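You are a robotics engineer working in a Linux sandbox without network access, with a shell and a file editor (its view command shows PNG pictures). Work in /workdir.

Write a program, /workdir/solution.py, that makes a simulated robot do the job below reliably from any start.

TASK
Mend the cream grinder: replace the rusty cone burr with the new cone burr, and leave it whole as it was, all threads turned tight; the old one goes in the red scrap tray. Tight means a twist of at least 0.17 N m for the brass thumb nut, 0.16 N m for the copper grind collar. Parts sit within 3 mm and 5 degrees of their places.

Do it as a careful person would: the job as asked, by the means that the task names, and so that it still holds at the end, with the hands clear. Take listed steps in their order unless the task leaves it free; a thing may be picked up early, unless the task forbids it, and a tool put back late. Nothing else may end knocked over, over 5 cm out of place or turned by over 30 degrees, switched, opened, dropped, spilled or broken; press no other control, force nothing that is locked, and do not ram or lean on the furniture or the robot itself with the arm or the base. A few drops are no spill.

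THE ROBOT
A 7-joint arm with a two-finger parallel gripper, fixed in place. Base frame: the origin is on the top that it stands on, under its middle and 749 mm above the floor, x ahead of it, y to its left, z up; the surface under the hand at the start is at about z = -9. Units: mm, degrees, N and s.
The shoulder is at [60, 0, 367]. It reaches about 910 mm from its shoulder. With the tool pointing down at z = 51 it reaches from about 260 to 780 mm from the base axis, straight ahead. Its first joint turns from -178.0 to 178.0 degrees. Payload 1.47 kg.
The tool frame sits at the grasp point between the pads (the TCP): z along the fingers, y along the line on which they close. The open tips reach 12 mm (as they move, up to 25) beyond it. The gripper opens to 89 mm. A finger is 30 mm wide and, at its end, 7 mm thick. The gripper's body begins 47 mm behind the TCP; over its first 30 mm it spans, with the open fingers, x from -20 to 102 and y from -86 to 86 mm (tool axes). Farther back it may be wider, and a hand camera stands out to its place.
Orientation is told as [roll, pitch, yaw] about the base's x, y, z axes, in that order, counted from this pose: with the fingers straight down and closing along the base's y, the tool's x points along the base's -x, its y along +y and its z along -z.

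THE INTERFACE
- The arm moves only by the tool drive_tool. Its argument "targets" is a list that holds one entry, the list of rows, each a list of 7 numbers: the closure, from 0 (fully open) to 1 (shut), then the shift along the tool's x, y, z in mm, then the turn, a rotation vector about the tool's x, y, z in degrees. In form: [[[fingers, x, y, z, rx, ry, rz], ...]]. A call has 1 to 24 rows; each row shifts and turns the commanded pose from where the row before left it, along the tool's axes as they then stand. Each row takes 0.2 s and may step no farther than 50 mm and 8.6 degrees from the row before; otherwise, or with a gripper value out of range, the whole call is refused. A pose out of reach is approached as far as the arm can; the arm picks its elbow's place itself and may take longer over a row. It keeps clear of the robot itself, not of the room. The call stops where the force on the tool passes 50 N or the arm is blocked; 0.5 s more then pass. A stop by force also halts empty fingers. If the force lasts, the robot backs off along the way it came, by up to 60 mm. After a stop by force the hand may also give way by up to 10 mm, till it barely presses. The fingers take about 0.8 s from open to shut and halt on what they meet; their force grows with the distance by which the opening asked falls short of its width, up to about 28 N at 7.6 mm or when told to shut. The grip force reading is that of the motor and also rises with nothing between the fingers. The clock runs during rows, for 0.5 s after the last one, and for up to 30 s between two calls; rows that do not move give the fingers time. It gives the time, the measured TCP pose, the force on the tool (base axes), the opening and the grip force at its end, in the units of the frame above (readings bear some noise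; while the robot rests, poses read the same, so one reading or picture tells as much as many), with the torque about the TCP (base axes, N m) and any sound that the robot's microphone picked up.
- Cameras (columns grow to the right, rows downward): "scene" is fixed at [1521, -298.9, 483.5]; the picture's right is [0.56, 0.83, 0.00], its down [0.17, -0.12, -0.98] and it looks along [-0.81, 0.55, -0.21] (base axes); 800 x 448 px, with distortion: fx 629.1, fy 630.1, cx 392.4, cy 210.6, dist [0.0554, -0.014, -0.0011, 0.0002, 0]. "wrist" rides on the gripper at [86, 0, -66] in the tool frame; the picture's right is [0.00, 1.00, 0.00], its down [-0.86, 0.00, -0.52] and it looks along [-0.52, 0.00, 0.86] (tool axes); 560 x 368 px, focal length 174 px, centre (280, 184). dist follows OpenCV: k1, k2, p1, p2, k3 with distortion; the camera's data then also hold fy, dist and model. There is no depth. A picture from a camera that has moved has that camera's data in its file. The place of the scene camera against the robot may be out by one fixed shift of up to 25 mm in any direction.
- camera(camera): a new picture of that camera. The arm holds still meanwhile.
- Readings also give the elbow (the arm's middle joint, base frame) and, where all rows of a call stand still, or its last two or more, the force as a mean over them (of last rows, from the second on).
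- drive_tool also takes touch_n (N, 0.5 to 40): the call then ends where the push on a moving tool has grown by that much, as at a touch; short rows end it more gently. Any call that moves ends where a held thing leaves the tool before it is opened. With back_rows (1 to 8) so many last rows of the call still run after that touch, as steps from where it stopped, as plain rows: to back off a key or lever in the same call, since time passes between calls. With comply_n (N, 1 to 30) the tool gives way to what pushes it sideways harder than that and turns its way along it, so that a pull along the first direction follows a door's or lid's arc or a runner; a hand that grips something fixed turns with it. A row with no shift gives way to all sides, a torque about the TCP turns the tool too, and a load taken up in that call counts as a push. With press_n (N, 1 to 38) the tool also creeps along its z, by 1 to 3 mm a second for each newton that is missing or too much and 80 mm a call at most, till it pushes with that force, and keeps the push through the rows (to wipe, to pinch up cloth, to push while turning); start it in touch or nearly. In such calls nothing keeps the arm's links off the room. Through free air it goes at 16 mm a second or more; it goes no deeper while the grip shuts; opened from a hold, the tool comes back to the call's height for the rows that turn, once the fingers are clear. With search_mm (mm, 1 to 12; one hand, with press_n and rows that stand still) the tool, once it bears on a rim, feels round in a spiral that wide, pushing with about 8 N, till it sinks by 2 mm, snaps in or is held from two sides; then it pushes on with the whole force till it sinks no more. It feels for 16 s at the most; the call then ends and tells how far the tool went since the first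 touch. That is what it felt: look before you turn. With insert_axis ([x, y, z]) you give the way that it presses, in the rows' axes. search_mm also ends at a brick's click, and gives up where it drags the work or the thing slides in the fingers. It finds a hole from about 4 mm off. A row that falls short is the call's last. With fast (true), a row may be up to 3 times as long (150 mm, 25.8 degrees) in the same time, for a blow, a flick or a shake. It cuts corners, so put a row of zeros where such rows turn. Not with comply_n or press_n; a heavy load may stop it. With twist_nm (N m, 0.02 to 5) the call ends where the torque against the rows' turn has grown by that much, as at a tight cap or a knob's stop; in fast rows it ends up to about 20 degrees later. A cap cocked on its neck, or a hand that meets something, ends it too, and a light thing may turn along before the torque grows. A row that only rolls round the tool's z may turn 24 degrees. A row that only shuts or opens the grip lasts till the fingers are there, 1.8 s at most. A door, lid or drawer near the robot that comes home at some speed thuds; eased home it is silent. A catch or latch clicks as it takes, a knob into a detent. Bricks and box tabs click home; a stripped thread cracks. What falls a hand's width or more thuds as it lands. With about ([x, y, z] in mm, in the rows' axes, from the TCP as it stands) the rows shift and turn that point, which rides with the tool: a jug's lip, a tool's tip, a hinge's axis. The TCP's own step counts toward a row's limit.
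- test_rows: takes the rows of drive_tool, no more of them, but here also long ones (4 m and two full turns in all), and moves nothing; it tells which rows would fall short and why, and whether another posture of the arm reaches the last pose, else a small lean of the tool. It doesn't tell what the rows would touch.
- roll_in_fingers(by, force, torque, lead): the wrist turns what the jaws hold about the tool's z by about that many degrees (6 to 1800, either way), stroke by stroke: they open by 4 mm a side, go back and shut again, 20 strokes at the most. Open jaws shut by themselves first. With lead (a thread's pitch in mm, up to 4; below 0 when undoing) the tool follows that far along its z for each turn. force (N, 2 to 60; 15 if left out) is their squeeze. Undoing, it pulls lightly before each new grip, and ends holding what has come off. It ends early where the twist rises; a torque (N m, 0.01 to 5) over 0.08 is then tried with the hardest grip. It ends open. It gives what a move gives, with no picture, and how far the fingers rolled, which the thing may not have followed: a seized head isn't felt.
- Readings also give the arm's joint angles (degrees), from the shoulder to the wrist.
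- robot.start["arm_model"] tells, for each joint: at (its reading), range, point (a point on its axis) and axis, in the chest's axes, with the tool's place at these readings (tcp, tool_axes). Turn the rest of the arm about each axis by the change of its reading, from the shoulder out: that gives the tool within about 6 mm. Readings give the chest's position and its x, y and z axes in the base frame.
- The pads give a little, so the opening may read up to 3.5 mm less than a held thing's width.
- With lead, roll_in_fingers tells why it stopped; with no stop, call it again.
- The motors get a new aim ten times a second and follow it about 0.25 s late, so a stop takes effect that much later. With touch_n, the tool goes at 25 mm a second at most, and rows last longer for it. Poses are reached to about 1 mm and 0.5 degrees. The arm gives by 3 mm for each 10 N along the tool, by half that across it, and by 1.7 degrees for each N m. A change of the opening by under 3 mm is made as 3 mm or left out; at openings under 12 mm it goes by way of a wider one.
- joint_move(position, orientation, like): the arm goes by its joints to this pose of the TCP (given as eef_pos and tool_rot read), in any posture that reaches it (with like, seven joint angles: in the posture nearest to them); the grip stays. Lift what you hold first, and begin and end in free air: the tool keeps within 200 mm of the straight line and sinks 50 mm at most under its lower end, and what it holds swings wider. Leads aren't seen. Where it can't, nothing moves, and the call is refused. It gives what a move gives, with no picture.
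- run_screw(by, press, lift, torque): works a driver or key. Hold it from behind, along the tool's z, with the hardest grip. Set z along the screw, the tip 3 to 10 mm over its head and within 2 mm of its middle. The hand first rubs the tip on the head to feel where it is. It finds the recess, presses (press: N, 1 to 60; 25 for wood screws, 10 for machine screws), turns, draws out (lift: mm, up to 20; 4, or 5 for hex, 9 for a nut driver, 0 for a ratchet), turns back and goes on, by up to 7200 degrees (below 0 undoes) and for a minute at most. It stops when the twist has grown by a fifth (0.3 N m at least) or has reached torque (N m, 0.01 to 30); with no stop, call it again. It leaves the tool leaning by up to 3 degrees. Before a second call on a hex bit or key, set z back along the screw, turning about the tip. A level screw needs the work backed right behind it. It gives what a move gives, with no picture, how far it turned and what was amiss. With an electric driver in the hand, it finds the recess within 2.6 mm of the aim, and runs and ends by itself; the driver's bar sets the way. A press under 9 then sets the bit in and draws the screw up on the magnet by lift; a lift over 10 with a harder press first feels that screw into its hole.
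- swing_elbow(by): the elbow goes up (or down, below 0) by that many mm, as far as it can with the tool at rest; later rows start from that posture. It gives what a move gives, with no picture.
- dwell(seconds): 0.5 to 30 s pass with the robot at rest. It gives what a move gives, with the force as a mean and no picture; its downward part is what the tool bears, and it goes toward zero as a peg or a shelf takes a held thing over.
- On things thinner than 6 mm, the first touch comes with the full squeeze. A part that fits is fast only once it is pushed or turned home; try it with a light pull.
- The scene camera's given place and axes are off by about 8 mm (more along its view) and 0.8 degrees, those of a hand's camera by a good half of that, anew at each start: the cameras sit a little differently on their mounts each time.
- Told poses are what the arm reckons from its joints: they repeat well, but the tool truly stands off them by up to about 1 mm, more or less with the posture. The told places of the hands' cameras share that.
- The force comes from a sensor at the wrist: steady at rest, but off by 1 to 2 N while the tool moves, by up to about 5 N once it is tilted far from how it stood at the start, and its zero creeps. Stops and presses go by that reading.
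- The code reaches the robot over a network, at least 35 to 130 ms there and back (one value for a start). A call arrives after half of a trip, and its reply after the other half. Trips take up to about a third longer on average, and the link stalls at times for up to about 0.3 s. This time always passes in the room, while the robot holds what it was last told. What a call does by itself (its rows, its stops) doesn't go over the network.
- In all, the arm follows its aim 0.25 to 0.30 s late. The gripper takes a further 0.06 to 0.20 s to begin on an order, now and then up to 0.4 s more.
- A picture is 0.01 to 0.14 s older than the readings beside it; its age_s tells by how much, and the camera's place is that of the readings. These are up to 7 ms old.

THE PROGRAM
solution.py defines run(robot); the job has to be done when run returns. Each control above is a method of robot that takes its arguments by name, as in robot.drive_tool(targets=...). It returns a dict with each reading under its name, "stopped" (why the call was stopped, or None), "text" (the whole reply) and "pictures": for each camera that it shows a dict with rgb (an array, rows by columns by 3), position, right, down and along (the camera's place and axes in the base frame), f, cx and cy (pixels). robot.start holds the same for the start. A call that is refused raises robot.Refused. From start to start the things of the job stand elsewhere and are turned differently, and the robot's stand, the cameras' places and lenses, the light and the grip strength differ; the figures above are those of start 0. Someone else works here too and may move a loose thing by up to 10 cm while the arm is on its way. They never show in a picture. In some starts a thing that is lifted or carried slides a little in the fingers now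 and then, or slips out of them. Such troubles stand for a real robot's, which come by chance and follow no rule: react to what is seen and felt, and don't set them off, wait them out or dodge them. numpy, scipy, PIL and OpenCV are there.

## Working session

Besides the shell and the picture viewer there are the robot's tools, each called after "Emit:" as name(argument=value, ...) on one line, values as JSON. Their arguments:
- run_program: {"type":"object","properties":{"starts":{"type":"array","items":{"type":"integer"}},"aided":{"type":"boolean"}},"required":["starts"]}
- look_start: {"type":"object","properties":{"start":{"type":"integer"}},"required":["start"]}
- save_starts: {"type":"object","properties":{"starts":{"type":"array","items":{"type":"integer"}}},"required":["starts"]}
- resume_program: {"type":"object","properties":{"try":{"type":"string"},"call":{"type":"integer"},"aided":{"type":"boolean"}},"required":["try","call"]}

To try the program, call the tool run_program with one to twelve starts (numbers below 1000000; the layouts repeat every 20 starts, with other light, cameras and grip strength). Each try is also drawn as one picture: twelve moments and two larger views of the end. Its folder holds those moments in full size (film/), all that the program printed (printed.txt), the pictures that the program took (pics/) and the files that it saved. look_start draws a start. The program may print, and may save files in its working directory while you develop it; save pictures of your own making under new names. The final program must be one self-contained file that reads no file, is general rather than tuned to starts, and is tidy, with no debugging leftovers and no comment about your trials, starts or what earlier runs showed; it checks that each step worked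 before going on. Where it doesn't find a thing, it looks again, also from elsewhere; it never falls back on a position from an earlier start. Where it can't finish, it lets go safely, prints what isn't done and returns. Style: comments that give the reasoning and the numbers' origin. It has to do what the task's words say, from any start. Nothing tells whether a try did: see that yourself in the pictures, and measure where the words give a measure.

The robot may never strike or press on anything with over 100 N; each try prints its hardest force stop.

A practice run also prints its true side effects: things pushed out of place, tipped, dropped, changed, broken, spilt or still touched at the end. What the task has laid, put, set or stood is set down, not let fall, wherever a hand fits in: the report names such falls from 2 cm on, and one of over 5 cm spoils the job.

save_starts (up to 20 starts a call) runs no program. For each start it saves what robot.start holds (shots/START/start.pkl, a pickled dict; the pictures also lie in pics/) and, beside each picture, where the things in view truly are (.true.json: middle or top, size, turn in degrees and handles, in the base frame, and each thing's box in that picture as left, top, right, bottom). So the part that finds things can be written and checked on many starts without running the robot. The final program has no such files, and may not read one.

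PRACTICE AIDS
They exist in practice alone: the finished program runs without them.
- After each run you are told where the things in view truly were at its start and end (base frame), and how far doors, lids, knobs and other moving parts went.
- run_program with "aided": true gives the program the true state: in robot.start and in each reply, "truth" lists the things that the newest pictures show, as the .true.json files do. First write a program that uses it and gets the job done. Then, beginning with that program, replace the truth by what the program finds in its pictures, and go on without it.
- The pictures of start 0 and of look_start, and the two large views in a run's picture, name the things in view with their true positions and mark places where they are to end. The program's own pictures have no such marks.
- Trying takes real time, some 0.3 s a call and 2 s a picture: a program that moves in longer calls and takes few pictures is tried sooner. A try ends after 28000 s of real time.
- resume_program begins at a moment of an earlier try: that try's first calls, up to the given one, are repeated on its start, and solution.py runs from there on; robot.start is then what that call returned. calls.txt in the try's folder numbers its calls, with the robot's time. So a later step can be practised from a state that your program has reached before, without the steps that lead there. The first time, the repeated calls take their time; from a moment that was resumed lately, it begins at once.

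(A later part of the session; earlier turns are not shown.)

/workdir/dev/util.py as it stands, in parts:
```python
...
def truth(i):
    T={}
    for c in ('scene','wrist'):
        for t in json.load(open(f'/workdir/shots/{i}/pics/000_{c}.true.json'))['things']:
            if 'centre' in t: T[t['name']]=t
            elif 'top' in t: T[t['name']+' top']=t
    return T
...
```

```bash
cd /workdir && cat dev/e7.py && cat dev/util.py && cat dev/sheet.py
```

```text
import pickle,time
def run(robot):
    arm=Arm(robot); T={}; n=[0]; log=open('log.txt','w')
    def note(o):
        for t in o.get('truth',[]):
            if 'centre' in t: T[t['name']]=t
    note(robot.start)
    def pic(tag):
        o=robot.camera(camera='wrist'); note(o); P=o['pictures']['wrist']; P.update(p=arm.p,R=arm.axes,opening=arm.opening,truth=dict(T),q=arm.q); n[0]+=1
        pickle.dump(P,open(f'p{n[0]:03d}_{tag}.pkl','wb')); print(tag,arm.p,arm.q,arm.stopped,np.round(arm.p-arm.aim,1),np.round(arm.chain.forward(arm.q)[0]-arm.p,1),file=log,flush=True)
    g=np.array(T['bellows lid']['centre']); z0=T['cream grinder']['foot_top_z'][0]; az=azimuth(g)
    h0=np.sign(-arm.q[6])*120
    arm.swing_to(at_height(g,z0+400),hand(az+h0)); pic('high')
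    arm.roll(h0,rest=1); pic('high'); arm.roll(h0,rest=1); pic('high')
    top=at_height(g,z0+255)
    for h,tilt,off in ((-h0,(0,-18,0),(45,0,75)),(-h0*.5,(20,0,0),(10,25,65)),(0,(0,20,0),(0,0,55)),(h0*.5,(-20,0,0),(45,-30,65)),(h0,(0,0,0),(0,0,45)),(0,(0,0,0),(70,0,50))):
        arm.roll(wrap(heading_and_lean(arm.aim_axes)[0]-az-h)) if not any(tilt) and h==0 else None
        R=hand(az+h)@rot(tilt); arm.move(top-R@np.array(off),R,rest=1); pic('cal')
    H=HeightMap(z0); G=T['cream grinder']
    H.add_box(G['centre'],G['yaw'],(116,162),z0+25);H.add_box(g,G['yaw'],(100,100),z0+142);H.add_box(G['centre'],G['yaw'],(40,130),z0+125);H.add_post(g,31,z0+270)
    H.add_box((0,45),0,(280,350),105);H.add_post((60,0),70,430);H.add_post((-100,170),45,2000)
    L=T['grinder leaflet']; u,v=H.local(L['centre'],L['yaw']); H.add((abs(u)<212)&(abs(v)<99),z0+np.minimum(265,(v+101)*2))
    b=np.array(T['new cone burr']['centre']); H.add_post(b,20,b[2]+20)
    pl=Planner(arm,H); hull=hand_points(89); ab=azimuth(b)
    for h,zs in ((0,(170,210,260)),(-120,(70,110,150)),(-40,(70,110,150)),(40,(70,110,150)),(120,(70,110,150))):
        t0=time.time(); way=None
        for zt in zs:
          for dh in (0,-20,20):
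            for lean in (0,12,24,36,-12,-24):
                R=hand(ab+h+dh,outward_lean(b,lean)); p=b-R@np.array([25,0,zt])
                if pl.allows(p,R,hull,15):
                    way=pl.route(p,R,hull)
                    if way: break
            if way: break
          if way: break
        print('look',h,dh,zt,lean,way and len(way),round(time.time()-t0,2),file=log,flush=True)
        if way: arm.through(way,rest=1); arm.settle(); pic('burr')
import numpy as np, cv2, pickle, json
from PIL import Image
def proj(P,X):
    d=np.asarray(X,float)-P['position']; z=d@P['along']; x=d@P['right']/z; y=d@P['down']/z
    if 'dist' in P:
        k1,k2,p1,p2,k3=P['dist']; r=x*x+y*y; g=1+k1*r+k2*r*r+k3*r**3
        x,y=x*g+2*p1*x*y+p2*(r+2*x*x), y*g+p1*(r+2*y*y)+2*p2*x*y
        z=np.where(r>1.5,-1,z)
    u=np.stack([P['cx']+P['f']*x,P['cy']+P.get('fy',P['f'])*y],-1)
    u[z<=0]=-1e4
    return u
def ortho(P,z,c,half,res):
    n=int(2*half/res); g=(np.arange(n)-n/2+.5)*res
    X=np.stack(np.broadcast_arrays(c[0]+g[None,:],c[1]-g[:,None],z),-1)
    u=proj(P,X).astype(np.float32)-0.5
    return cv2.remap(P['rgb'],u[...,0],u[...,1],cv2.INTER_CUBIC)
def start(i): return pickle.load(open(f'/workdir/shots/{i}/start.pkl','rb'))
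def truth(i):
    T={}
    for c in ('scene','wrist'):
        for t in json.load(open(f'/workdir/shots/{i}/pics/000_{c}.true.json'))['things']:
            if 'centre' in t: T[t['name']]=t
            elif 'top' in t: T[t['name']+' top']=t
    return T
def grid(ims,c,out='/workdir/v/s.png'):
    ims=list(ims)
    while len(ims)%c: ims.append(ims[0]*0)
    Image.fromarray(np.vstack([np.hstack(ims[i:i+c]) for i in range(0,len(ims),c)])).save(out)
import sys,glob,pickle,numpy as np,cv2,argparse
from PIL import Image
ap=argparse.ArgumentParser(); ap.add_argument('files',nargs='+'); ap.add_argument('-c',type=int,default=3); ap.add_argument('-z',type=float,default=1); ap.add_argument('-b',default=None); ap.add_argument('-o',default='/workdir/v/s.png')
a=ap.parse_args()
ims=[]
for f in a.files:
    im=pickle.load(open(f,'rb'))['rgb'] if f.endswith('pkl') else np.array(Image.open(f).convert('RGB'))
    if a.b: l,t,r,b=map(int,a.b.split(',')); im=im[t:b,l:r]
    im=cv2.resize(np.ascontiguousarray(im),None,fx=a.z,fy=a.z,interpolation=cv2.INTER_CUBIC if a.z>=1 else cv2.INTER_AREA)
    if ims and im.shape!=ims[0].shape: im=cv2.resize(im,ims[0].shape[1::-1],interpolation=cv2.INTER_AREA)
    lab=f.replace('runs/','').replace('pics/','').replace('.pkl','').replace('.png','')
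    cv2.putText(im,lab,(3,14),0,0.45,(0,0,0),3); cv2.putText(im,lab,(3,14),0,0.45,(255,255,0),1)
    ims.append(im)
while len(ims)%a.c: ims.append(ims[0]*0)
Image.fromarray(np.vstack([np.hstack(ims[i:i+a.c]) for i in range(0,len(ims),a.c)])).save(a.o)
```

Emit:
run_program(starts=[0,5], aided=true)

```text
start 0: the program crashed; ended at 20 s after 19 calls; force stops 0; side effects: none; picture: runs/009_start0/film.png
truly, at the start (base frame, mm): cream grinder middle [425.0, 297.0, 82.0], turned 13.0 degrees; new cone burr middle [512.0, 445.0, 3.0], turned -77.0 degrees; dosing hopper middle [421.0, 316.0, 182.0], turned 13.0 degrees; bellows middle [421.0, 316.0, 217.0], turned 13.0 degrees; bellows lid middle [421.0, 316.0, 246.0], turned 13.0 degrees; copper grind collar middle [421.0, 316.0, 151.0], turned 13.0 degrees; red scrap tray top [133.0, 395.0, -5.0], turned 29.0 degrees; red scrap tray middle [133.0, 395.0, 4.0], turned 29.0 degrees; blue napkin middle [-30.0, 613.0, 8.0], its own corners [[-95.0, 509.0, -8.0], [-1.0, 509.0, -8.0], [-33.0, 716.0, -8.0], [-98.0, 586.0, 16.0]], 25% lying open
truly, at the end (base frame, mm): cream grinder middle [425.0, 297.0, 82.0], turned 13.0 degrees; new cone burr middle [512.0, 445.0, 3.0], turned -77.0 degrees; dosing hopper middle [421.0, 316.0, 182.0], turned 13.0 degrees; bellows middle [421.0, 316.0, 217.0], turned 13.0 degrees; bellows lid middle [421.0, 316.0, 246.0], turned 13.0 degrees; copper grind collar middle [421.0, 316.0, 151.0], turned 13.0 degrees; red scrap tray top [133.0, 395.0, -5.0], turned 29.0 degrees; red scrap tray middle [133.0, 395.0, 4.0], turned 29.0 degrees; spare part card middle [603.0, 429.0, 3.0], turned 7.0 degrees
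Traceback (most recent call last):
  File "solution.py", line 413, in run
    L=T['grinder leaflet']; u,v=H.local(L['centre'],L['yaw']); H.add((abs(u)<212)&(abs(v)<99),z0+np.minimum(265,(v+101)*2))
      ~^^^^^^^^^^^^^^^^^^^
KeyError: 'grinder leaflet'

start 5: the program ran to its end; ended at 38 s after 29 calls; force stops 0; side effects: none; picture: runs/009_start5/film.png
truly, at the start (base frame, mm): cream grinder middle [382.0, 213.0, 85.0], turned -103.0 degrees; new cone burr middle [249.0, 64.0, 21.0], turned 178.0 degrees; dosing hopper middle [400.0, 209.0, 185.0], turned -103.0 degrees; bellows middle [400.0, 209.0, 220.0], turned -103.0 degrees; bellows lid middle [400.0, 209.0, 249.0], turned -103.0 degrees; copper grind collar middle [400.0, 209.0, 154.0], turned -103.0 degrees; red scrap tray top [650.0, 99.0, -2.0], turned 154.0 degrees; grinder leaflet middle [184.0, -215.0, 127.0], turned -174.0 degrees
truly, at the end (base frame, mm): cream grinder middle [382.0, 213.0, 85.0], turned -103.0 degrees; new cone burr middle [249.0, 64.0, 21.0], turned 178.0 degrees; dosing hopper middle [400.0, 209.0, 185.0], turned -103.0 degrees; bellows middle [400.0, 209.0, 220.0], turned -103.0 degrees; bellows lid middle [400.0, 209.0, 249.0], turned -103.0 degrees; copper grind collar middle [400.0, 209.0, 154.0], turned -103.0 degrees; red scrap tray top [650.0, 99.0, -2.0], turned 154.0 degrees; spare part card middle [211.0, 55.0, 6.0], turned -156.0 degrees; grinder leaflet middle [184.0, -215.0, 127.0], turned -174.0 degrees; red t-shirt middle [500.0, -209.0, 16.0], its own corners (two of the hem, then the upper outer ends) [[471.0, -162.0, -3.0], [507.0, -212.0, -4.0], [443.0, -249.0, -5.0], [609.0, -151.0, -5.0]], the middle of its top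 edge [541.0, -250.0, -4.0], 22% lying open; red scrap tray middle [650.0, 99.0, 6.0], turned 154.0 degrees
```

```bash
cd /workdir && cat runs/009_start5/log.txt && python3 dev/sheet.py runs/009_start5/p*.pkl -c 4 -z 0.8 && python3 -c "
import sys; sys.path.insert(0,'dev')
from util import *
for i in range(20):
    T=truth(i); T2={}
    for j in (i,i+20,i+40):
        try: T2.update(truth(j))
        except Exception: pass
    print(i,[ (k,np.round(v.get('centre',v.get('top')))[:2].tolist()) for k,v in T2.items() if any(s in k for s in ('leaf','shirt','napk'))], [k for k in T2 if not any(s in k for s in ('leaf','shirt','napk','bellow','hopper','collar','cream','tray','burr','card'))])
"
```

```text
high [399.4 209.6 394. ] [ 33.2 -15.6  -1.2 122.   -0.6  73.4 120.5] None [-0.4  0.4  0. ] [ 0.  -0.1  0.5]
high [399.8 208.7 394.5] [ 47.4 -16.  -14.  121.8  -3.9  73.7   3.2] None [ 0.  -0.5  0.5] [0.3 0.1 0.1]
high [399.3 209.1 393.9] [  62.6  -17.5  -27.   121.7   -8.1   74.3 -112.8] None [-0.5 -0.1 -0.1] [-0.3  0.3 -0.1]
cal [417.5 199.9 334.2] [ 58.7 -18.2 -20.1 135.7 -27.   57.6 -98.4] None [ 0.2  0.2 -0. ] [-0.6  0.1 -0.3]
cal [400.1 198.8 318.9] [ 51.2   1.1 -25.8 115.6   8.4  82.1 -68.8] None [ 1.1 -0.2  0.3] [-0.1  0.  -0. ]
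cal [384.4 199.4 301.1] [ 39.1 -29.2  -7.9 155.4  -6.4  33.9   4.6] None [0.4 0.3 0.4] [-0.5 -0.1 -0.1]
cal [358.2 225.5 320.8] [ 28.6  -2.5  12.6 119.2  -6.5  82.3  71.4] None [0.6 0.3 0.5] [-0.1 -0.5 -0.3]
cal [400.3 208.5 294.7] [ 21.2 -11.3   9.9 134.4   2.3  57.  118.3] None [ 0.3 -0.5  0.7] [-0.5 -0.2 -0.3]
cal [340.5 172.4 298.7] [ 33.8 -26.   -2.  146.7  -1.2  59.3   1. ] None [ 0.1  0.1 -0.3] [-0.4 -0.4 -0.4]
look 0 0 170 -12 5 0.01
burr [259.4  67.2 192.5] [ 24.8 -30.9  -7.1 167.3  -4.1  55.3   3. ] None [ 0.1 -0.2  0. ] [ 0.5 -0.   0.5]
look -120 0 70 -12 16 0.02
burr [267.2  93.3  86.8] [  9.8  -0.3  14.1 167.2   2.4  25.  122.8] None [-0.1  0.1 -0. ] [ 0.2 -0.2  0.3]
look -40 0 70 -12 10 0.01
burr [240.3  77.4  93.2] [ 14.6  -7.3   9.4 173.3   5.   25.9  40.3] None [ 0.3 -0.3 -0.2] [-0.3 -0.   0.1]
look 40 0 70 -12 10 0.01
burr [250.5  47.1  93.8] [ 17.1  -7.2  -3.2 173.1  -2.8  26.2 -42. ] None [ 0.2 -0.2  0.2] [ 0.2  0.1 -0. ]
look 120 0 70 -12 11 0.02
burr [281.3  52.2  87.2] [  21.4   -0.2   -7.8  167.1   -2.7   25.2 -122.4] None [-0.   0.1  0.2] [-0.3 -0.4 -0.2]
0 [('blue napkin', [-30.0, 613.0])] []
1 [] []
2 [] []
3 [] []
4 [] []
5 [('grinder leaflet', [184.0, -215.0])] []
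6 [] []
7 [] []
8 [] []
9 [] []
10 [] []
11 [('blue napkin', [80.0, 620.0])] []
12 [] []
13 [] []
14 [] []
15 [] []
16 [('grinder leaflet', [498.0, -340.0])] []
17 [] []
18 [] []
19 [] []
```

View /workdir/v/s.png

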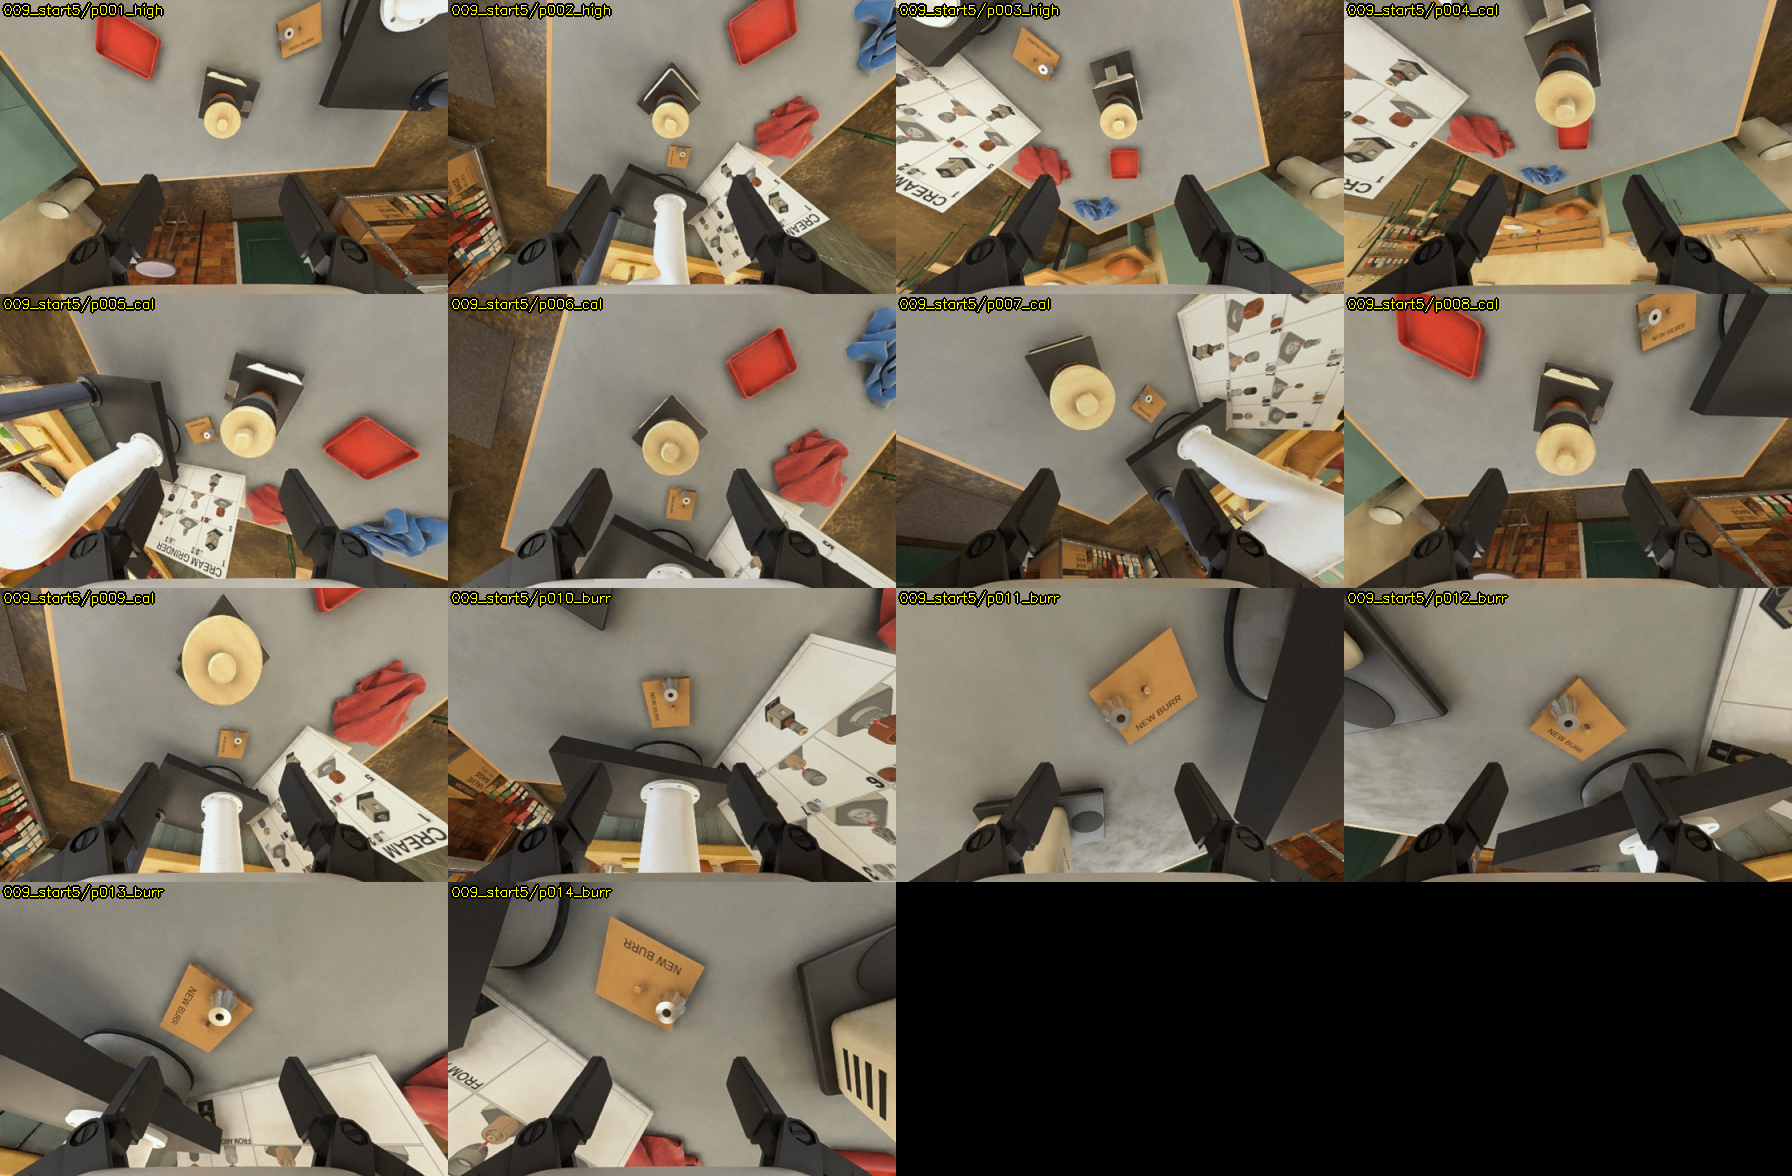

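```bash
cd /workdir && python3 dev/sheet.py runs/009_start0/p00[1-3]*.pkl start0/pics/000_scene.png -c 2 -z 1.2
```

```text
(no output)
```

View /workdir/v/s.png

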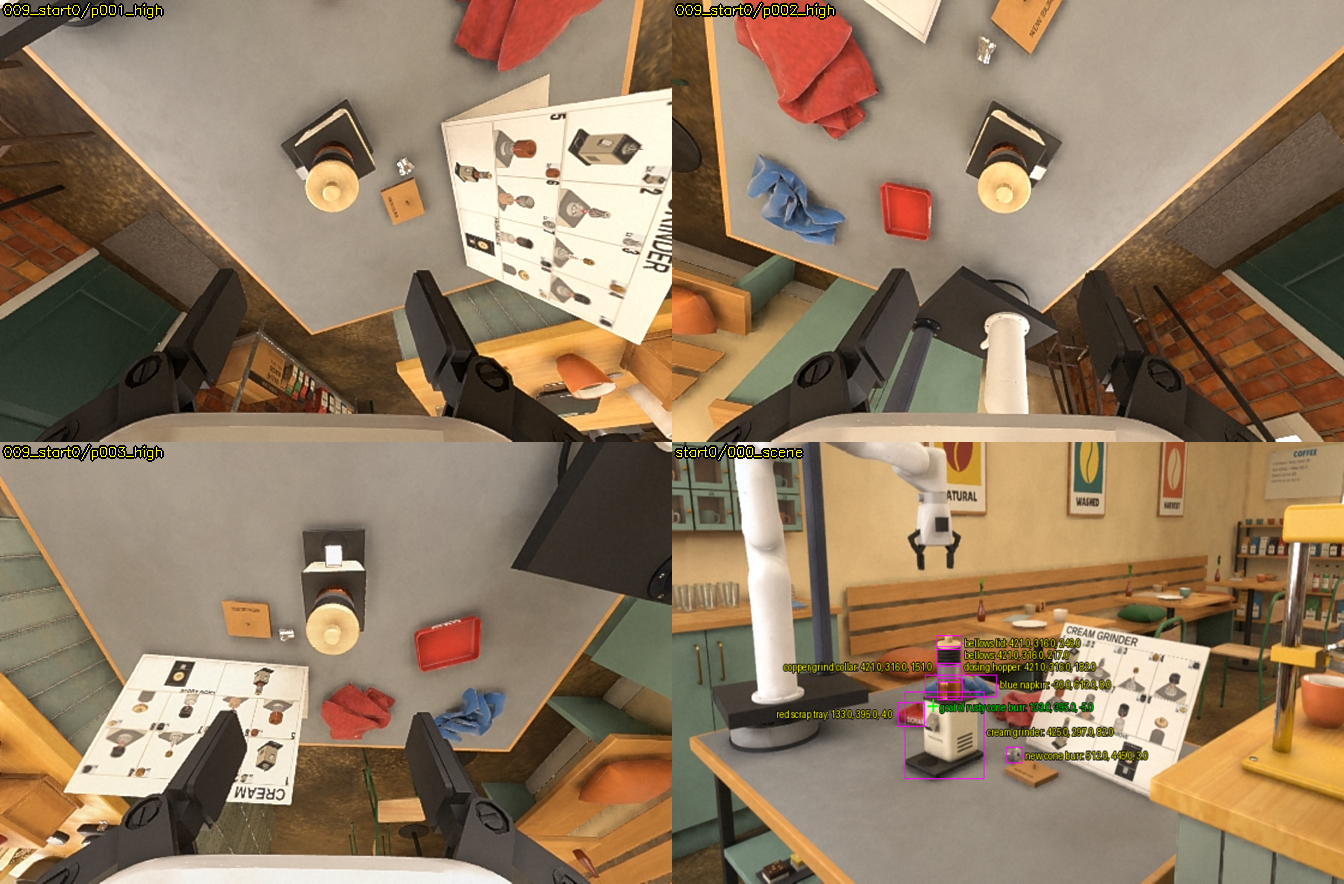

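```bash
cd /workdir && sed -i "s/^    H=HeightMap(z0); G=T/    if 'grinder leaflet' not in T or 'new cone burr' not in T: return\n    H=HeightMap(z0); G=T/" dev/e7.py && cat dev/src/00_head.py dev/src/10_arm.py dev/e7.py > solution.py && tail -25 solution.py | head -8
```

```text
    arm.roll(h0,rest=1); pic('high'); arm.roll(h0,rest=1); pic('high')
    top=at_height(g,z0+255)
    for h,tilt,off in ((-h0,(0,-18,0),(45,0,75)),(-h0*.5,(20,0,0),(10,25,65)),(0,(0,20,0),(0,0,55)),(h0*.5,(-20,0,0),(45,-30,65)),(h0,(0,0,0),(0,0,45)),(0,(0,0,0),(70,0,50))):
        arm.roll(wrap(heading_and_lean(arm.aim_axes)[0]-az-h)) if not any(tilt) and h==0 else None
        R=hand(az+h)@rot(tilt); arm.move(top-R@np.array(off),R,rest=1); pic('cal')
    if 'grinder leaflet' not in T or 'new cone burr' not in T: return
    H=HeightMap(z0); G=T['cream grinder']
    H.add_box(G['centre'],G['yaw'],(116,162),z0+25);H.add_box(g,G['yaw'],(100,100),z0+142);H.add_box(G['centre'],G['yaw'],(40,130),z0+125);H.add_post(g,31,z0+270)
```

Emit:
run_program(starts=[1,2,3,4,6,7,8,9,10], aided=true)

```text
start 1: the program ran to its end; ended at 37 s after 29 calls; force stops 0; side effects: none; picture: runs/010_start1/film.png
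truly, at the start (base frame, mm): cream grinder middle [428.0, 367.0, 86.0], turned 14.0 degrees; new cone burr middle [686.0, 389.0, 7.0], turned -103.0 degrees; dosing hopper middle [423.0, 386.0, 186.0], turned 14.0 degrees; bellows middle [423.0, 386.0, 221.0], turned 14.0 degrees; bellows lid middle [423.0, 386.0, 250.0], turned 14.0 degrees; copper grind collar middle [423.0, 386.0, 155.0], turned 14.0 degrees; red scrap tray top [189.0, 397.0, -1.0], turned 32.0 degrees
truly, at the end (base frame, mm): cream grinder middle [428.0, 367.0, 86.0], turned 14.0 degrees; new cone burr middle [686.0, 389.0, 7.0], turned -103.0 degrees; dosing hopper middle [423.0, 386.0, 186.0], turned 14.0 degrees; bellows middle [423.0, 386.0, 221.0], turned 14.0 degrees; copper grind collar middle [423.0, 386.0, 155.0], turned 14.0 degrees; red scrap tray top [189.0, 397.0, -1.0], turned 32.0 degrees; spare part card middle [604.0, 425.0, 7.0], turned -22.0 degrees; grinder leaflet middle [688.0, 653.0, 128.0], turned 14.0 degrees

start 2: the program ran to its end; ended at 35 s after 29 calls; force stops 0; side effects: none; picture: runs/010_start2/film.png
truly, at the start (base frame, mm): cream grinder middle [252.0, 375.0, 87.0], turned -37.0 degrees; new cone burr middle [372.0, 189.0, 23.0], turned 11.0 degrees; dosing hopper middle [264.0, 390.0, 187.0], turned -37.0 degrees; bellows middle [264.0, 390.0, 222.0], turned -37.0 degrees; bellows lid middle [264.0, 390.0, 251.0], turned -37.0 degrees; copper grind collar middle [264.0, 390.0, 156.0], turned -37.0 degrees; red scrap tray top [189.0, 692.0, 0.0], turned -55.0 degrees; spare part card middle [363.0, 220.0, 8.0], turned -74.0 degrees
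truly, at the end (base frame, mm): cream grinder middle [252.0, 375.0, 87.0], turned -37.0 degrees; new cone burr middle [372.0, 189.0, 23.0], turned 11.0 degrees; dosing hopper middle [264.0, 390.0, 187.0], turned -37.0 degrees; bellows middle [264.0, 390.0, 222.0], turned -37.0 degrees; bellows lid middle [264.0, 390.0, 251.0], turned -37.0 degrees; copper grind collar middle [264.0, 390.0, 156.0], turned -37.0 degrees; red scrap tray top [189.0, 692.0, 0.0], turned -55.0 degrees; spare part card middle [363.0, 220.0, 8.0], turned -74.0 degrees; grinder leaflet middle [592.0, 168.0, 129.0], turned -64.0 degrees; red t-shirt middle [559.0, 524.0, 18.0], its own corners (two of the hem, then the upper outer ends) [[514.0, 491.0, -1.0], [561.0, 531.0, -2.0], [603.0, 470.0, -3.0], [493.0, 628.0, -2.0]], the middle of its top edge [596.0, 568.0, -2.0], 22% lying open

start 3: the program ran to its end; ended at 36 s after 29 calls; force stops 0; side effects: none; picture: runs/010_start3/film.png
truly, at the start (base frame, mm): cream grinder middle [392.0, 446.0, 84.0], turned 22.0 degrees; new cone burr middle [562.0, 369.0, 20.0], turned 63.0 degrees; dosing hopper middle [385.0, 464.0, 184.0], turned 22.0 degrees; bellows middle [385.0, 464.0, 220.0], turned 22.0 degrees; bellows lid middle [385.0, 464.0, 248.0], turned 22.0 degrees; copper grind collar middle [385.0, 464.0, 154.0], turned 22.0 degrees; red scrap tray top [158.0, 438.0, -3.0], turned 13.0 degrees
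truly, at the end (base frame, mm): cream grinder middle [392.0, 446.0, 84.0], turned 22.0 degrees; new cone burr middle [562.0, 369.0, 20.0], turned 63.0 degrees; dosing hopper middle [385.0, 464.0, 184.0], turned 22.0 degrees; bellows middle [385.0, 464.0, 220.0], turned 22.0 degrees; copper grind collar middle [385.0, 464.0, 154.0], turned 22.0 degrees; red scrap tray top [158.0, 438.0, -3.0], turned 13.0 degrees; spare part card middle [611.0, 374.0, 5.0], turned -6.0 degrees; grinder leaflet middle [709.0, 583.0, 126.0], turned 5.0 degrees; red t-shirt middle [344.0, 668.0, 15.0], its own corners (two of the hem, then the upper outer ends) [[369.0, 618.0, -4.0], [338.0, 672.0, -5.0], [404.0, 703.0, -6.0], [230.0, 620.0, -5.0]], the middle of its top edge [307.0, 712.0, -5.0], 22% lying open; red scrap tray middle [158.0, 438.0, 6.0], turned 13.0 degrees

start 4: the program ran to its end; ended at 21 s after 19 calls; force stops 0; side effects: none; picture: runs/010_start4/film.png
truly, at the start (base frame, mm): cream grinder middle [483.0, 195.0, 85.0], turned -38.0 degrees; new cone burr middle [710.0, 272.0, 21.0], turned -136.0 degrees; dosing hopper middle [495.0, 210.0, 184.0], turned -38.0 degrees; bellows middle [495.0, 210.0, 220.0], turned -38.0 degrees; bellows lid middle [495.0, 210.0, 248.0], turned -38.0 degrees; copper grind collar middle [495.0, 210.0, 154.0], turned -38.0 degrees; red scrap tray top [271.0, 275.0, -2.0], turned -10.0 degrees
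truly, at the end (base frame, mm): cream grinder middle [483.0, 195.0, 85.0], turned -38.0 degrees; new cone burr middle [710.0, 272.0, 21.0], turned -136.0 degrees; dosing hopper middle [495.0, 210.0, 184.0], turned -38.0 degrees; bellows middle [495.0, 210.0, 220.0], turned -38.0 degrees; bellows lid middle [495.0, 210.0, 248.0], turned -38.0 degrees; copper grind collar middle [495.0, 210.0, 154.0], turned -38.0 degrees; red scrap tray top [271.0, 275.0, -2.0], turned -10.0 degrees; red scrap tray middle [271.0, 275.0, 6.0], turned -10.0 degrees; spare part card middle [711.0, 233.0, 6.0], turned -8.0 degrees

start 6: the program ran to its end; ended at 22 s after 19 calls; force stops 0; side effects: none; picture: runs/010_start6/film.png
truly, at the start (base frame, mm): cream grinder middle [219.0, 420.0, 82.0], turned -144.0 degrees; new cone burr middle [231.0, 113.0, 18.0], turned 130.0 degrees; dosing hopper middle [231.0, 404.0, 182.0], turned -144.0 degrees; bellows middle [231.0, 404.0, 218.0], turned -144.0 degrees; bellows lid middle [231.0, 404.0, 246.0], turned -144.0 degrees; copper grind collar middle [231.0, 404.0, 151.0], turned -144.0 degrees; red scrap tray top [439.0, 524.0, -5.0], turned -128.0 degrees
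truly, at the end (base frame, mm): cream grinder middle [219.0, 420.0, 82.0], turned -144.0 degrees; new cone burr middle [231.0, 113.0, 18.0], turned 130.0 degrees; dosing hopper middle [231.0, 404.0, 182.0], turned -144.0 degrees; bellows middle [231.0, 404.0, 218.0], turned -144.0 degrees; bellows lid middle [231.0, 404.0, 246.0], turned -144.0 degrees; copper grind collar middle [231.0, 404.0, 151.0], turned -144.0 degrees; red scrap tray top [439.0, 524.0, -5.0], turned -128.0 degrees; spare part card middle [267.0, 133.0, 3.0], turned -115.0 degrees; red scrap tray middle [439.0, 524.0, 4.0], turned -128.0 degrees

start 7: the program ran to its end; ended at 36 s after 29 calls; force stops 0; side effects: none; picture: runs/010_start7/film.png
truly, at the start (base frame, mm): cream grinder middle [561.0, 200.0, 89.0], turned -42.0 degrees; new cone burr middle [802.0, 180.0, 25.0], turned -147.0 degrees; dosing hopper middle [574.0, 214.0, 189.0], turned -42.0 degrees; bellows middle [574.0, 214.0, 224.0], turned -42.0 degrees; bellows lid middle [574.0, 214.0, 253.0], turned -42.0 degrees; copper grind collar middle [574.0, 214.0, 158.0], turned -42.0 degrees; red scrap tray top [340.0, 355.0, 2.0], turned 1.0 degrees
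truly, at the end (base frame, mm): cream grinder middle [561.0, 200.0, 89.0], turned -42.0 degrees; new cone burr middle [802.0, 180.0, 25.0], turned -147.0 degrees; dosing hopper middle [574.0, 214.0, 189.0], turned -42.0 degrees; bellows middle [574.0, 214.0, 224.0], turned -42.0 degrees; copper grind collar middle [574.0, 214.0, 158.0], turned -42.0 degrees; red scrap tray top [340.0, 355.0, 2.0], turned 1.0 degrees; spare part card middle [767.0, 219.0, 10.0], turned -12.0 degrees; grinder leaflet middle [887.0, 377.0, 131.0], turned -9.0 degrees

start 8: the program ran to its end; ended at 22 s after 19 calls; force stops 0; side effects: none; picture: runs/010_start8/film.png
truly, at the start (base frame, mm): cream grinder middle [584.0, -44.0, 90.0], turned -45.0 degrees; new cone burr middle [806.0, -161.0, 19.0], turned -106.0 degrees; dosing hopper middle [597.0, -31.0, 190.0], turned -45.0 degrees; bellows middle [597.0, -31.0, 225.0], turned -45.0 degrees; bellows lid middle [597.0, -31.0, 254.0], turned -45.0 degrees; copper grind collar middle [597.0, -31.0, 159.0], turned -45.0 degrees; red scrap tray top [433.0, 145.0, 3.0], turned -35.0 degrees
truly, at the end (base frame, mm): cream grinder middle [584.0, -44.0, 90.0], turned -45.0 degrees; new cone burr middle [806.0, -161.0, 19.0], turned -106.0 degrees; dosing hopper middle [597.0, -31.0, 190.0], turned -45.0 degrees; bellows middle [597.0, -31.0, 225.0], turned -45.0 degrees; bellows lid middle [597.0, -31.0, 254.0], turned -45.0 degrees; copper grind collar middle [597.0, -31.0, 159.0], turned -45.0 degrees; red scrap tray top [433.0, 145.0, 3.0], turned -35.0 degrees; red scrap tray middle [433.0, 145.0, 12.0], turned -35.0 degrees; spare part card middle [769.0, -104.0, 11.0], turned -43.0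 degrees

start 9: the program ran to its end; ended at 21 s after 19 calls; force stops 0; side effects: none; picture: runs/010_start9/film.png
truly, at the start (base frame, mm): cream grinder middle [513.0, 208.0, 86.0], turned -25.0 degrees; new cone burr middle [736.0, 237.0, 22.0], turned 73.0 degrees; dosing hopper middle [521.0, 225.0, 186.0], turned -25.0 degrees; bellows middle [521.0, 225.0, 221.0], turned -25.0 degrees; bellows lid middle [521.0, 225.0, 250.0], turned -25.0 degrees; copper grind collar middle [521.0, 225.0, 155.0], turned -25.0 degrees; red scrap tray top [328.0, 311.0, -1.0], turned -2.0 degrees; red scrap tray middle [328.0, 311.0, 8.0], turned -2.0 degrees
truly, at the end (base frame, mm): cream grinder middle [513.0, 208.0, 86.0], turned -25.0 degrees; new cone burr middle [736.0, 237.0, 22.0], turned 73.0 degrees; dosing hopper middle [521.0, 225.0, 186.0], turned -25.0 degrees; bellows middle [521.0, 225.0, 221.0], turned -25.0 degrees; bellows lid middle [521.0, 225.0, 250.0], turned -25.0 degrees; copper grind collar middle [521.0, 225.0, 155.0], turned -25.0 degrees; red scrap tray top [328.0, 311.0, -1.0], turned -2.0 degrees; red scrap tray middle [328.0, 311.0, 8.0], turned -2.0 degrees; spare part card middle [781.0, 239.0, 7.0], turned -46.0 degrees

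start 10: the program ran to its end; ended at 20 s after 19 calls; force stops 0; side effects: none; picture: runs/010_start10/film.png
truly, at the start (base frame, mm): cream grinder middle [465.0, 227.0, 83.0], turned -38.0 degrees; new cone burr middle [741.0, 162.0, 4.0], turned 13.0 degrees; dosing hopper middle [477.0, 242.0, 183.0], turned -38.0 degrees; bellows middle [477.0, 242.0, 218.0], turned -38.0 degrees; bellows lid middle [477.0, 242.0, 247.0], turned -38.0 degrees; copper grind collar middle [477.0, 242.0, 152.0], turned -38.0 degrees; red scrap tray top [278.0, 260.0, -4.0], turned -23.0 degrees
truly, at the end (base frame, mm): cream grinder middle [465.0, 227.0, 83.0], turned -38.0 degrees; new cone burr middle [741.0, 162.0, 4.0], turned 13.0 degrees; dosing hopper middle [477.0, 242.0, 183.0], turned -38.0 degrees; bellows middle [477.0, 242.0, 218.0], turned -38.0 degrees; bellows lid middle [477.0, 242.0, 247.0], turned -38.0 degrees; copper grind collar middle [477.0, 242.0, 152.0], turned -38.0 degrees; red scrap tray top [278.0, 260.0, -4.0], turned -23.0 degrees; red scrap tray middle [278.0, 260.0, 5.0], turned -23.0 degrees; spare part card middle [721.0, 239.0, 4.0], turned -7.0 degrees; red t-shirt middle [505.0, 529.0, 14.0], its own corners (two of the hem, then the upper outer ends) [[522.0, 477.0, -5.0], [500.0, 534.0, -6.0], [571.0, 554.0, -7.0], [386.0, 500.0, -6.0]], the middle of its top edge [476.0, 579.0, -6.0], 22% lying open
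```

```bash
cd /workdir && ls runs && cat runs/010_start7/log.txt | grep -A1 look
```

```text
002_start4
003_start4
004_start4
005_start4
006_start4
007_start24
007_start4
007_start44
009_start0
009_start5
010_start1
010_start10
010_start2
010_start3
010_start4
010_start6
010_start7
010_start8
010_start9
look 0 0 170 12 8 0.02
burr [743.8 166.2 186.5] [ 27.5  48.2 -20.   75.7  19.9  47.3 -10.7] None [-0.1  0.2  0.3] [0.  0.7 0.4]
look -120 0 70 12 16 0.01
burr [795.4 201.5  96.1] [ 28.4  77.5 -35.2  41.2  39.2  56.9 109.6] None [0.5 0.7 0. ] [ 0.2  0.4 -0. ]
look -40 0 70 12 10 0.03
burr [766.5 188.6  89.6] [ 29.5  65.4 -24.5  63.2  30.   44.7  27.5] None [0.4 0.5 0.1] [-0.3 -0.1 -0.7]
look 40 0 70 12 10 0.01
burr [773.3 157.   89.4] [ 19.1  62.8 -11.   64.2  14.3  42.1 -48.5] None [-0.1  0.3 -0.1] [0.1 0.2 0.3]
look 120 0 70 12 10 0.01
burr [805.2 157.9  95.9] [  10.2   72.3    4.    44.5   -3.9   51.2 -120.5] None [ 0.2 -0.3 -0.1] [-0.1  1.   0.1]
```

Emit:
run_program(starts=[11,12,13,14,15,16,17,18,19], aided=true)

```text
start 11: the program ran to its end; ended at 23 s after 19 calls; force stops 0; side effects: none; picture: runs/011_start11/film.png
truly, at the start (base frame, mm): cream grinder middle [379.0, 299.0, 88.0], turned -3.0 degrees; new cone burr middle [693.0, 353.0, 9.0], turned -13.0 degrees; dosing hopper middle [380.0, 318.0, 187.0], turned -3.0 degrees; bellows middle [380.0, 318.0, 223.0], turned -3.0 degrees; bellows lid middle [380.0, 318.0, 251.0], turned -3.0 degrees; copper grind collar middle [380.0, 318.0, 157.0], turned -3.0 degrees; red scrap tray top [153.0, 356.0, 1.0], turned -35.0 degrees
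truly, at the end (base frame, mm): cream grinder middle [379.0, 299.0, 88.0], turned -3.0 degrees; new cone burr middle [693.0, 353.0, 9.0], turned -13.0 degrees; dosing hopper middle [380.0, 318.0, 187.0], turned -3.0 degrees; bellows middle [380.0, 318.0, 223.0], turned -3.0 degrees; bellows lid middle [380.0, 318.0, 251.0], turned -3.0 degrees; copper grind collar middle [380.0, 318.0, 157.0], turned -3.0 degrees; red scrap tray top [153.0, 356.0, 1.0], turned -35.0 degrees; red scrap tray middle [153.0, 356.0, 9.0], turned -35.0 degrees; spare part card middle [638.0, 282.0, 9.0], turned -6.0 degrees; red t-shirt middle [411.0, 586.0, 19.0], its own corners (two of the hem, then the upper outer ends) [[429.0, 534.0, 0.0], [405.0, 591.0, -2.0], [475.0, 612.0, -2.0], [292.0, 554.0, -2.0]], the middle of its top edge [380.0, 635.0, -1.0], 22% lying open

start 12: the program ran to its end; ended at 22 s after 19 calls; force stops 0; side effects: none; picture: runs/011_start12/film.png
truly, at the start (base frame, mm): cream grinder middle [430.0, 261.0, 88.0], turned -10.0 degrees; new cone burr middle [611.0, 287.0, 9.0], turned -76.0 degrees; dosing hopper middle [433.0, 279.0, 188.0], turned -10.0 degrees; bellows middle [433.0, 279.0, 223.0], turned -10.0 degrees; bellows lid middle [433.0, 279.0, 252.0], turned -10.0 degrees; copper grind collar middle [433.0, 279.0, 157.0], turned -10.0 degrees; red scrap tray top [247.0, 402.0, 1.0], turned -1.0 degrees; red scrap tray middle [247.0, 402.0, 10.0], turned -1.0 degrees
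truly, at the end (base frame, mm): cream grinder middle [430.0, 261.0, 88.0], turned -10.0 degrees; new cone burr middle [611.0, 287.0, 9.0], turned -76.0 degrees; dosing hopper middle [433.0, 279.0, 188.0], turned -10.0 degrees; bellows middle [433.0, 279.0, 223.0], turned -10.0 degrees; bellows lid middle [433.0, 279.0, 252.0], turned -10.0 degrees; copper grind collar middle [433.0, 279.0, 157.0], turned -10.0 degrees; red scrap tray top [247.0, 402.0, 1.0], turned -1.0 degrees; red scrap tray middle [247.0, 402.0, 10.0], turned -1.0 degrees; spare part card middle [693.0, 339.0, 9.0], turned -7.0 degrees

start 13: the program ran to its end; ended at 35 s after 29 calls; force stops 0; side effects: none; picture: runs/011_start13/film.png
truly, at the start (base frame, mm): cream grinder middle [168.0, 487.0, 87.0], turned -53.0 degrees; new cone burr middle [298.0, 311.0, 23.0], turned -125.0 degrees; dosing hopper middle [183.0, 498.0, 186.0], turned -53.0 degrees; bellows middle [183.0, 498.0, 222.0], turned -53.0 degrees; bellows lid middle [183.0, 498.0, 250.0], turned -53.0 degrees; copper grind collar middle [183.0, 498.0, 156.0], turned -53.0 degrees; red scrap tray top [7.0, 681.0, 0.0], turned -40.0 degrees
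truly, at the end (base frame, mm): cream grinder middle [168.0, 487.0, 87.0], turned -53.0 degrees; new cone burr middle [298.0, 311.0, 23.0], turned -125.0 degrees; dosing hopper middle [183.0, 498.0, 186.0], turned -53.0 degrees; bellows middle [183.0, 498.0, 222.0], turned -53.0 degrees; bellows lid middle [183.0, 498.0, 250.0], turned -53.0 degrees; copper grind collar middle [183.0, 498.0, 156.0], turned -53.0 degrees; red scrap tray top [7.0, 681.0, 0.0], turned -40.0 degrees; spare part card middle [298.0, 264.0, 8.0], turned -62.0 degrees; grinder leaflet middle [529.0, 258.0, 128.0], turned -69.0 degrees; red t-shirt middle [381.0, 628.0, 17.0], its own corners (two of the hem, then the upper outer ends) [[351.0, 582.0, -1.0], [382.0, 635.0, -3.0], [441.0, 593.0, -3.0], [284.0, 703.0, -3.0]], the middle of its top edge [402.0, 682.0, -3.0], 22% lying open

start 14: the program ran to its end; ended at 21 s after 19 calls; force stops 0; side effects: none; picture: runs/011_start14/film.png
truly, at the start (base frame, mm): cream grinder middle [481.0, 149.0, 83.0], turned -103.0 degrees; new cone burr middle [400.0, -175.0, 4.0], turned -4.0 degrees; dosing hopper middle [500.0, 144.0, 182.0], turned -103.0 degrees; bellows middle [500.0, 144.0, 218.0], turned -103.0 degrees; bellows lid middle [500.0, 144.0, 246.0], turned -103.0 degrees; copper grind collar middle [500.0, 144.0, 152.0], turned -103.0 degrees; red scrap tray top [709.0, 229.0, -4.0], turned -124.0 degrees
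truly, at the end (base frame, mm): cream grinder middle [481.0, 149.0, 83.0], turned -103.0 degrees; new cone burr middle [400.0, -175.0, 4.0], turned -4.0 degrees; dosing hopper middle [500.0, 144.0, 182.0], turned -103.0 degrees; bellows middle [500.0, 144.0, 218.0], turned -103.0 degrees; bellows lid middle [500.0, 144.0, 246.0], turned -103.0 degrees; copper grind collar middle [500.0, 144.0, 152.0], turned -103.0 degrees; spare part card middle [387.0, -100.0, 4.0], turned -159.0 degrees; red scrap tray middle [709.0, 229.0, 4.0], turned -124.0 degrees

start 15: the program ran to its end; ended at 22 s after 19 calls; force stops 0; side effects: none; picture: runs/011_start15/film.png
truly, at the start (base frame, mm): cream grinder middle [491.0, -229.0, 82.0], turned -38.0 degrees; new cone burr middle [734.0, -258.0, 18.0], turned -71.0 degrees; dosing hopper middle [503.0, -214.0, 181.0], turned -38.0 degrees; bellows middle [503.0, -214.0, 217.0], turned -38.0 degrees; bellows lid middle [503.0, -214.0, 245.0], turned -38.0 degrees; copper grind collar middle [503.0, -214.0, 151.0], turned -38.0 degrees; red scrap tray top [362.0, 113.0, -5.0], turned -82.0 degrees; red scrap tray middle [362.0, 113.0, 3.0], turned -82.0 degrees
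truly, at the end (base frame, mm): cream grinder middle [491.0, -229.0, 82.0], turned -38.0 degrees; new cone burr middle [734.0, -258.0, 18.0], turned -71.0 degrees; dosing hopper middle [503.0, -214.0, 181.0], turned -38.0 degrees; bellows middle [503.0, -214.0, 217.0], turned -38.0 degrees; bellows lid middle [503.0, -214.0, 245.0], turned -38.0 degrees; copper grind collar middle [503.0, -214.0, 151.0], turned -38.0 degrees; red scrap tray top [362.0, 113.0, -5.0], turned -82.0 degrees; spare part card middle [714.0, -232.0, 3.0], turned -52.0 degrees; red scrap tray middle [362.0, 113.0, 3.0], turned -82.0 degrees

start 16: the program ran to its end; ended at 38 s after 29 calls; force stops 0; side effects: none; picture: runs/011_start16/film.png
truly, at the start (base frame, mm): cream grinder middle [213.0, 432.0, 87.0], turned -97.0 degrees; new cone burr middle [307.0, 267.0, 23.0], turned 39.0 degrees; dosing hopper middle [232.0, 430.0, 186.0], turned -97.0 degrees; bellows middle [232.0, 430.0, 222.0], turned -97.0 degrees; bellows lid middle [232.0, 430.0, 250.0], turned -97.0 degrees; copper grind collar middle [232.0, 430.0, 156.0], turned -97.0 degrees; red scrap tray top [179.0, 718.0, 0.0], turned -89.0 degrees; grinder leaflet middle [538.0, 157.0, 128.0], turned -69.0 degrees; spare part card middle [289.0, 249.0, 8.0], turned -72.0 degrees
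truly, at the end (base frame, mm): cream grinder middle [213.0, 432.0, 87.0], turned -97.0 degrees; new cone burr middle [307.0, 267.0, 23.0], turned 39.0 degrees; dosing hopper middle [232.0, 430.0, 186.0], turned -97.0 degrees; bellows middle [232.0, 430.0, 222.0], turned -97.0 degrees; bellows lid middle [232.0, 430.0, 250.0], turned -97.0 degrees; copper grind collar middle [232.0, 430.0, 156.0], turned -97.0 degrees; red scrap tray top [179.0, 718.0, 0.0], turned -89.0 degrees; spare part card middle [289.0, 249.0, 8.0], turned -72.0 degrees; grinder leaflet middle [538.0, 157.0, 128.0], turned -69.0 degrees; red t-shirt middle [532.0, 509.0, 17.0], its own corners (two of the hem, then the upper outer ends) [[485.0, 481.0, -1.0], [536.0, 516.0, -3.0], [571.0, 451.0, -3.0], [477.0, 619.0, -3.0]], the middle of its top edge [574.0, 549.0, -3.0], 22% lying open

start 17: the program ran to its end; ended at 22 s after 19 calls; force stops 0; side effects: none; picture: runs/011_start17/film.png
truly, at the start (base frame, mm): cream grinder middle [508.0, -201.0, 84.0], turned -102.0 degrees; new cone burr middle [692.0, -400.0, 20.0], turned -71.0 degrees; dosing hopper middle [527.0, -205.0, 183.0], turned -102.0 degrees; bellows middle [527.0, -205.0, 219.0], turned -102.0 degrees; bellows lid middle [527.0, -205.0, 247.0], turned -102.0 degrees; copper grind collar middle [527.0, -205.0, 153.0], turned -102.0 degrees; red scrap tray top [483.0, 38.0, -3.0], turned -76.0 degrees
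truly, at the end (base frame, mm): cream grinder middle [508.0, -201.0, 84.0], turned -102.0 degrees; new cone burr middle [692.0, -400.0, 20.0], turned -71.0 degrees; dosing hopper middle [527.0, -205.0, 183.0], turned -102.0 degrees; bellows middle [527.0, -205.0, 219.0], turned -102.0 degrees; bellows lid middle [527.0, -205.0, 247.0], turned -102.0 degrees; copper grind collar middle [527.0, -205.0, 153.0], turned -102.0 degrees; red scrap tray top [483.0, 38.0, -3.0], turned -76.0 degrees; red scrap tray middle [483.0, 38.0, 5.0], turned -76.0 degrees; spare part card middle [717.0, -371.0, 5.0], turned -56.0 degrees

start 18: the program ran to its end; ended at 21 s after 19 calls; force stops 0; side effects: none; picture: runs/011_start18/film.png
truly, at the start (base frame, mm): cream grinder middle [433.0, -281.0, 87.0], turned -44.0 degrees; new cone burr middle [685.0, -333.0, 23.0], turned -142.0 degrees; dosing hopper middle [446.0, -267.0, 187.0], turned -44.0 degrees; bellows middle [446.0, -267.0, 222.0], turned -44.0 degrees; bellows lid middle [446.0, -267.0, 251.0], turned -44.0 degrees; copper grind collar middle [446.0, -267.0, 156.0], turned -44.0 degrees; red scrap tray top [433.0, 20.0, 0.0], turned -26.0 degrees
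truly, at the end (base frame, mm): cream grinder middle [433.0, -281.0, 87.0], turned -44.0 degrees; new cone burr middle [685.0, -333.0, 23.0], turned -142.0 degrees; dosing hopper middle [446.0, -267.0, 187.0], turned -44.0 degrees; bellows middle [446.0, -267.0, 222.0], turned -44.0 degrees; bellows lid middle [446.0, -267.0, 251.0], turned -44.0 degrees; copper grind collar middle [446.0, -267.0, 156.0], turned -44.0 degrees; red scrap tray top [433.0, 20.0, 0.0], turned -26.0 degrees; red scrap tray middle [433.0, 20.0, 9.0], turned -26.0 degrees; spare part card middle [669.0, -373.0, 8.0], turned -47.0 degrees

start 19: the program ran to its end; ended at 21 s after 19 calls; force stops 0; side effects: none; picture: runs/011_start19/film.png
truly, at the start (base frame, mm): cream grinder middle [412.0, 292.0, 91.0], turned 43.0 degrees; new cone burr middle [550.0, 528.0, 12.0], turned -141.0 degrees; dosing hopper middle [399.0, 306.0, 190.0], turned 43.0 degrees; bellows middle [399.0, 306.0, 226.0], turned 43.0 degrees; bellows lid middle [399.0, 306.0, 254.0], turned 43.0 degrees; copper grind collar middle [399.0, 306.0, 160.0], turned 43.0 degrees
truly, at the end (base frame, mm): cream grinder middle [412.0, 292.0, 91.0], turned 43.0 degrees; new cone burr middle [550.0, 528.0, 12.0], turned -141.0 degrees; dosing hopper middle [399.0, 306.0, 190.0], turned 43.0 degrees; bellows middle [399.0, 306.0, 226.0], turned 43.0 degrees; bellows lid middle [399.0, 306.0, 254.0], turned 43.0 degrees; copper grind collar middle [399.0, 306.0, 160.0], turned 43.0 degrees; red scrap tray top [199.0, 463.0, 4.0], turned 17.0 degrees; red scrap tray middle [199.0, 463.0, 12.0], turned 17.0 degrees
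```

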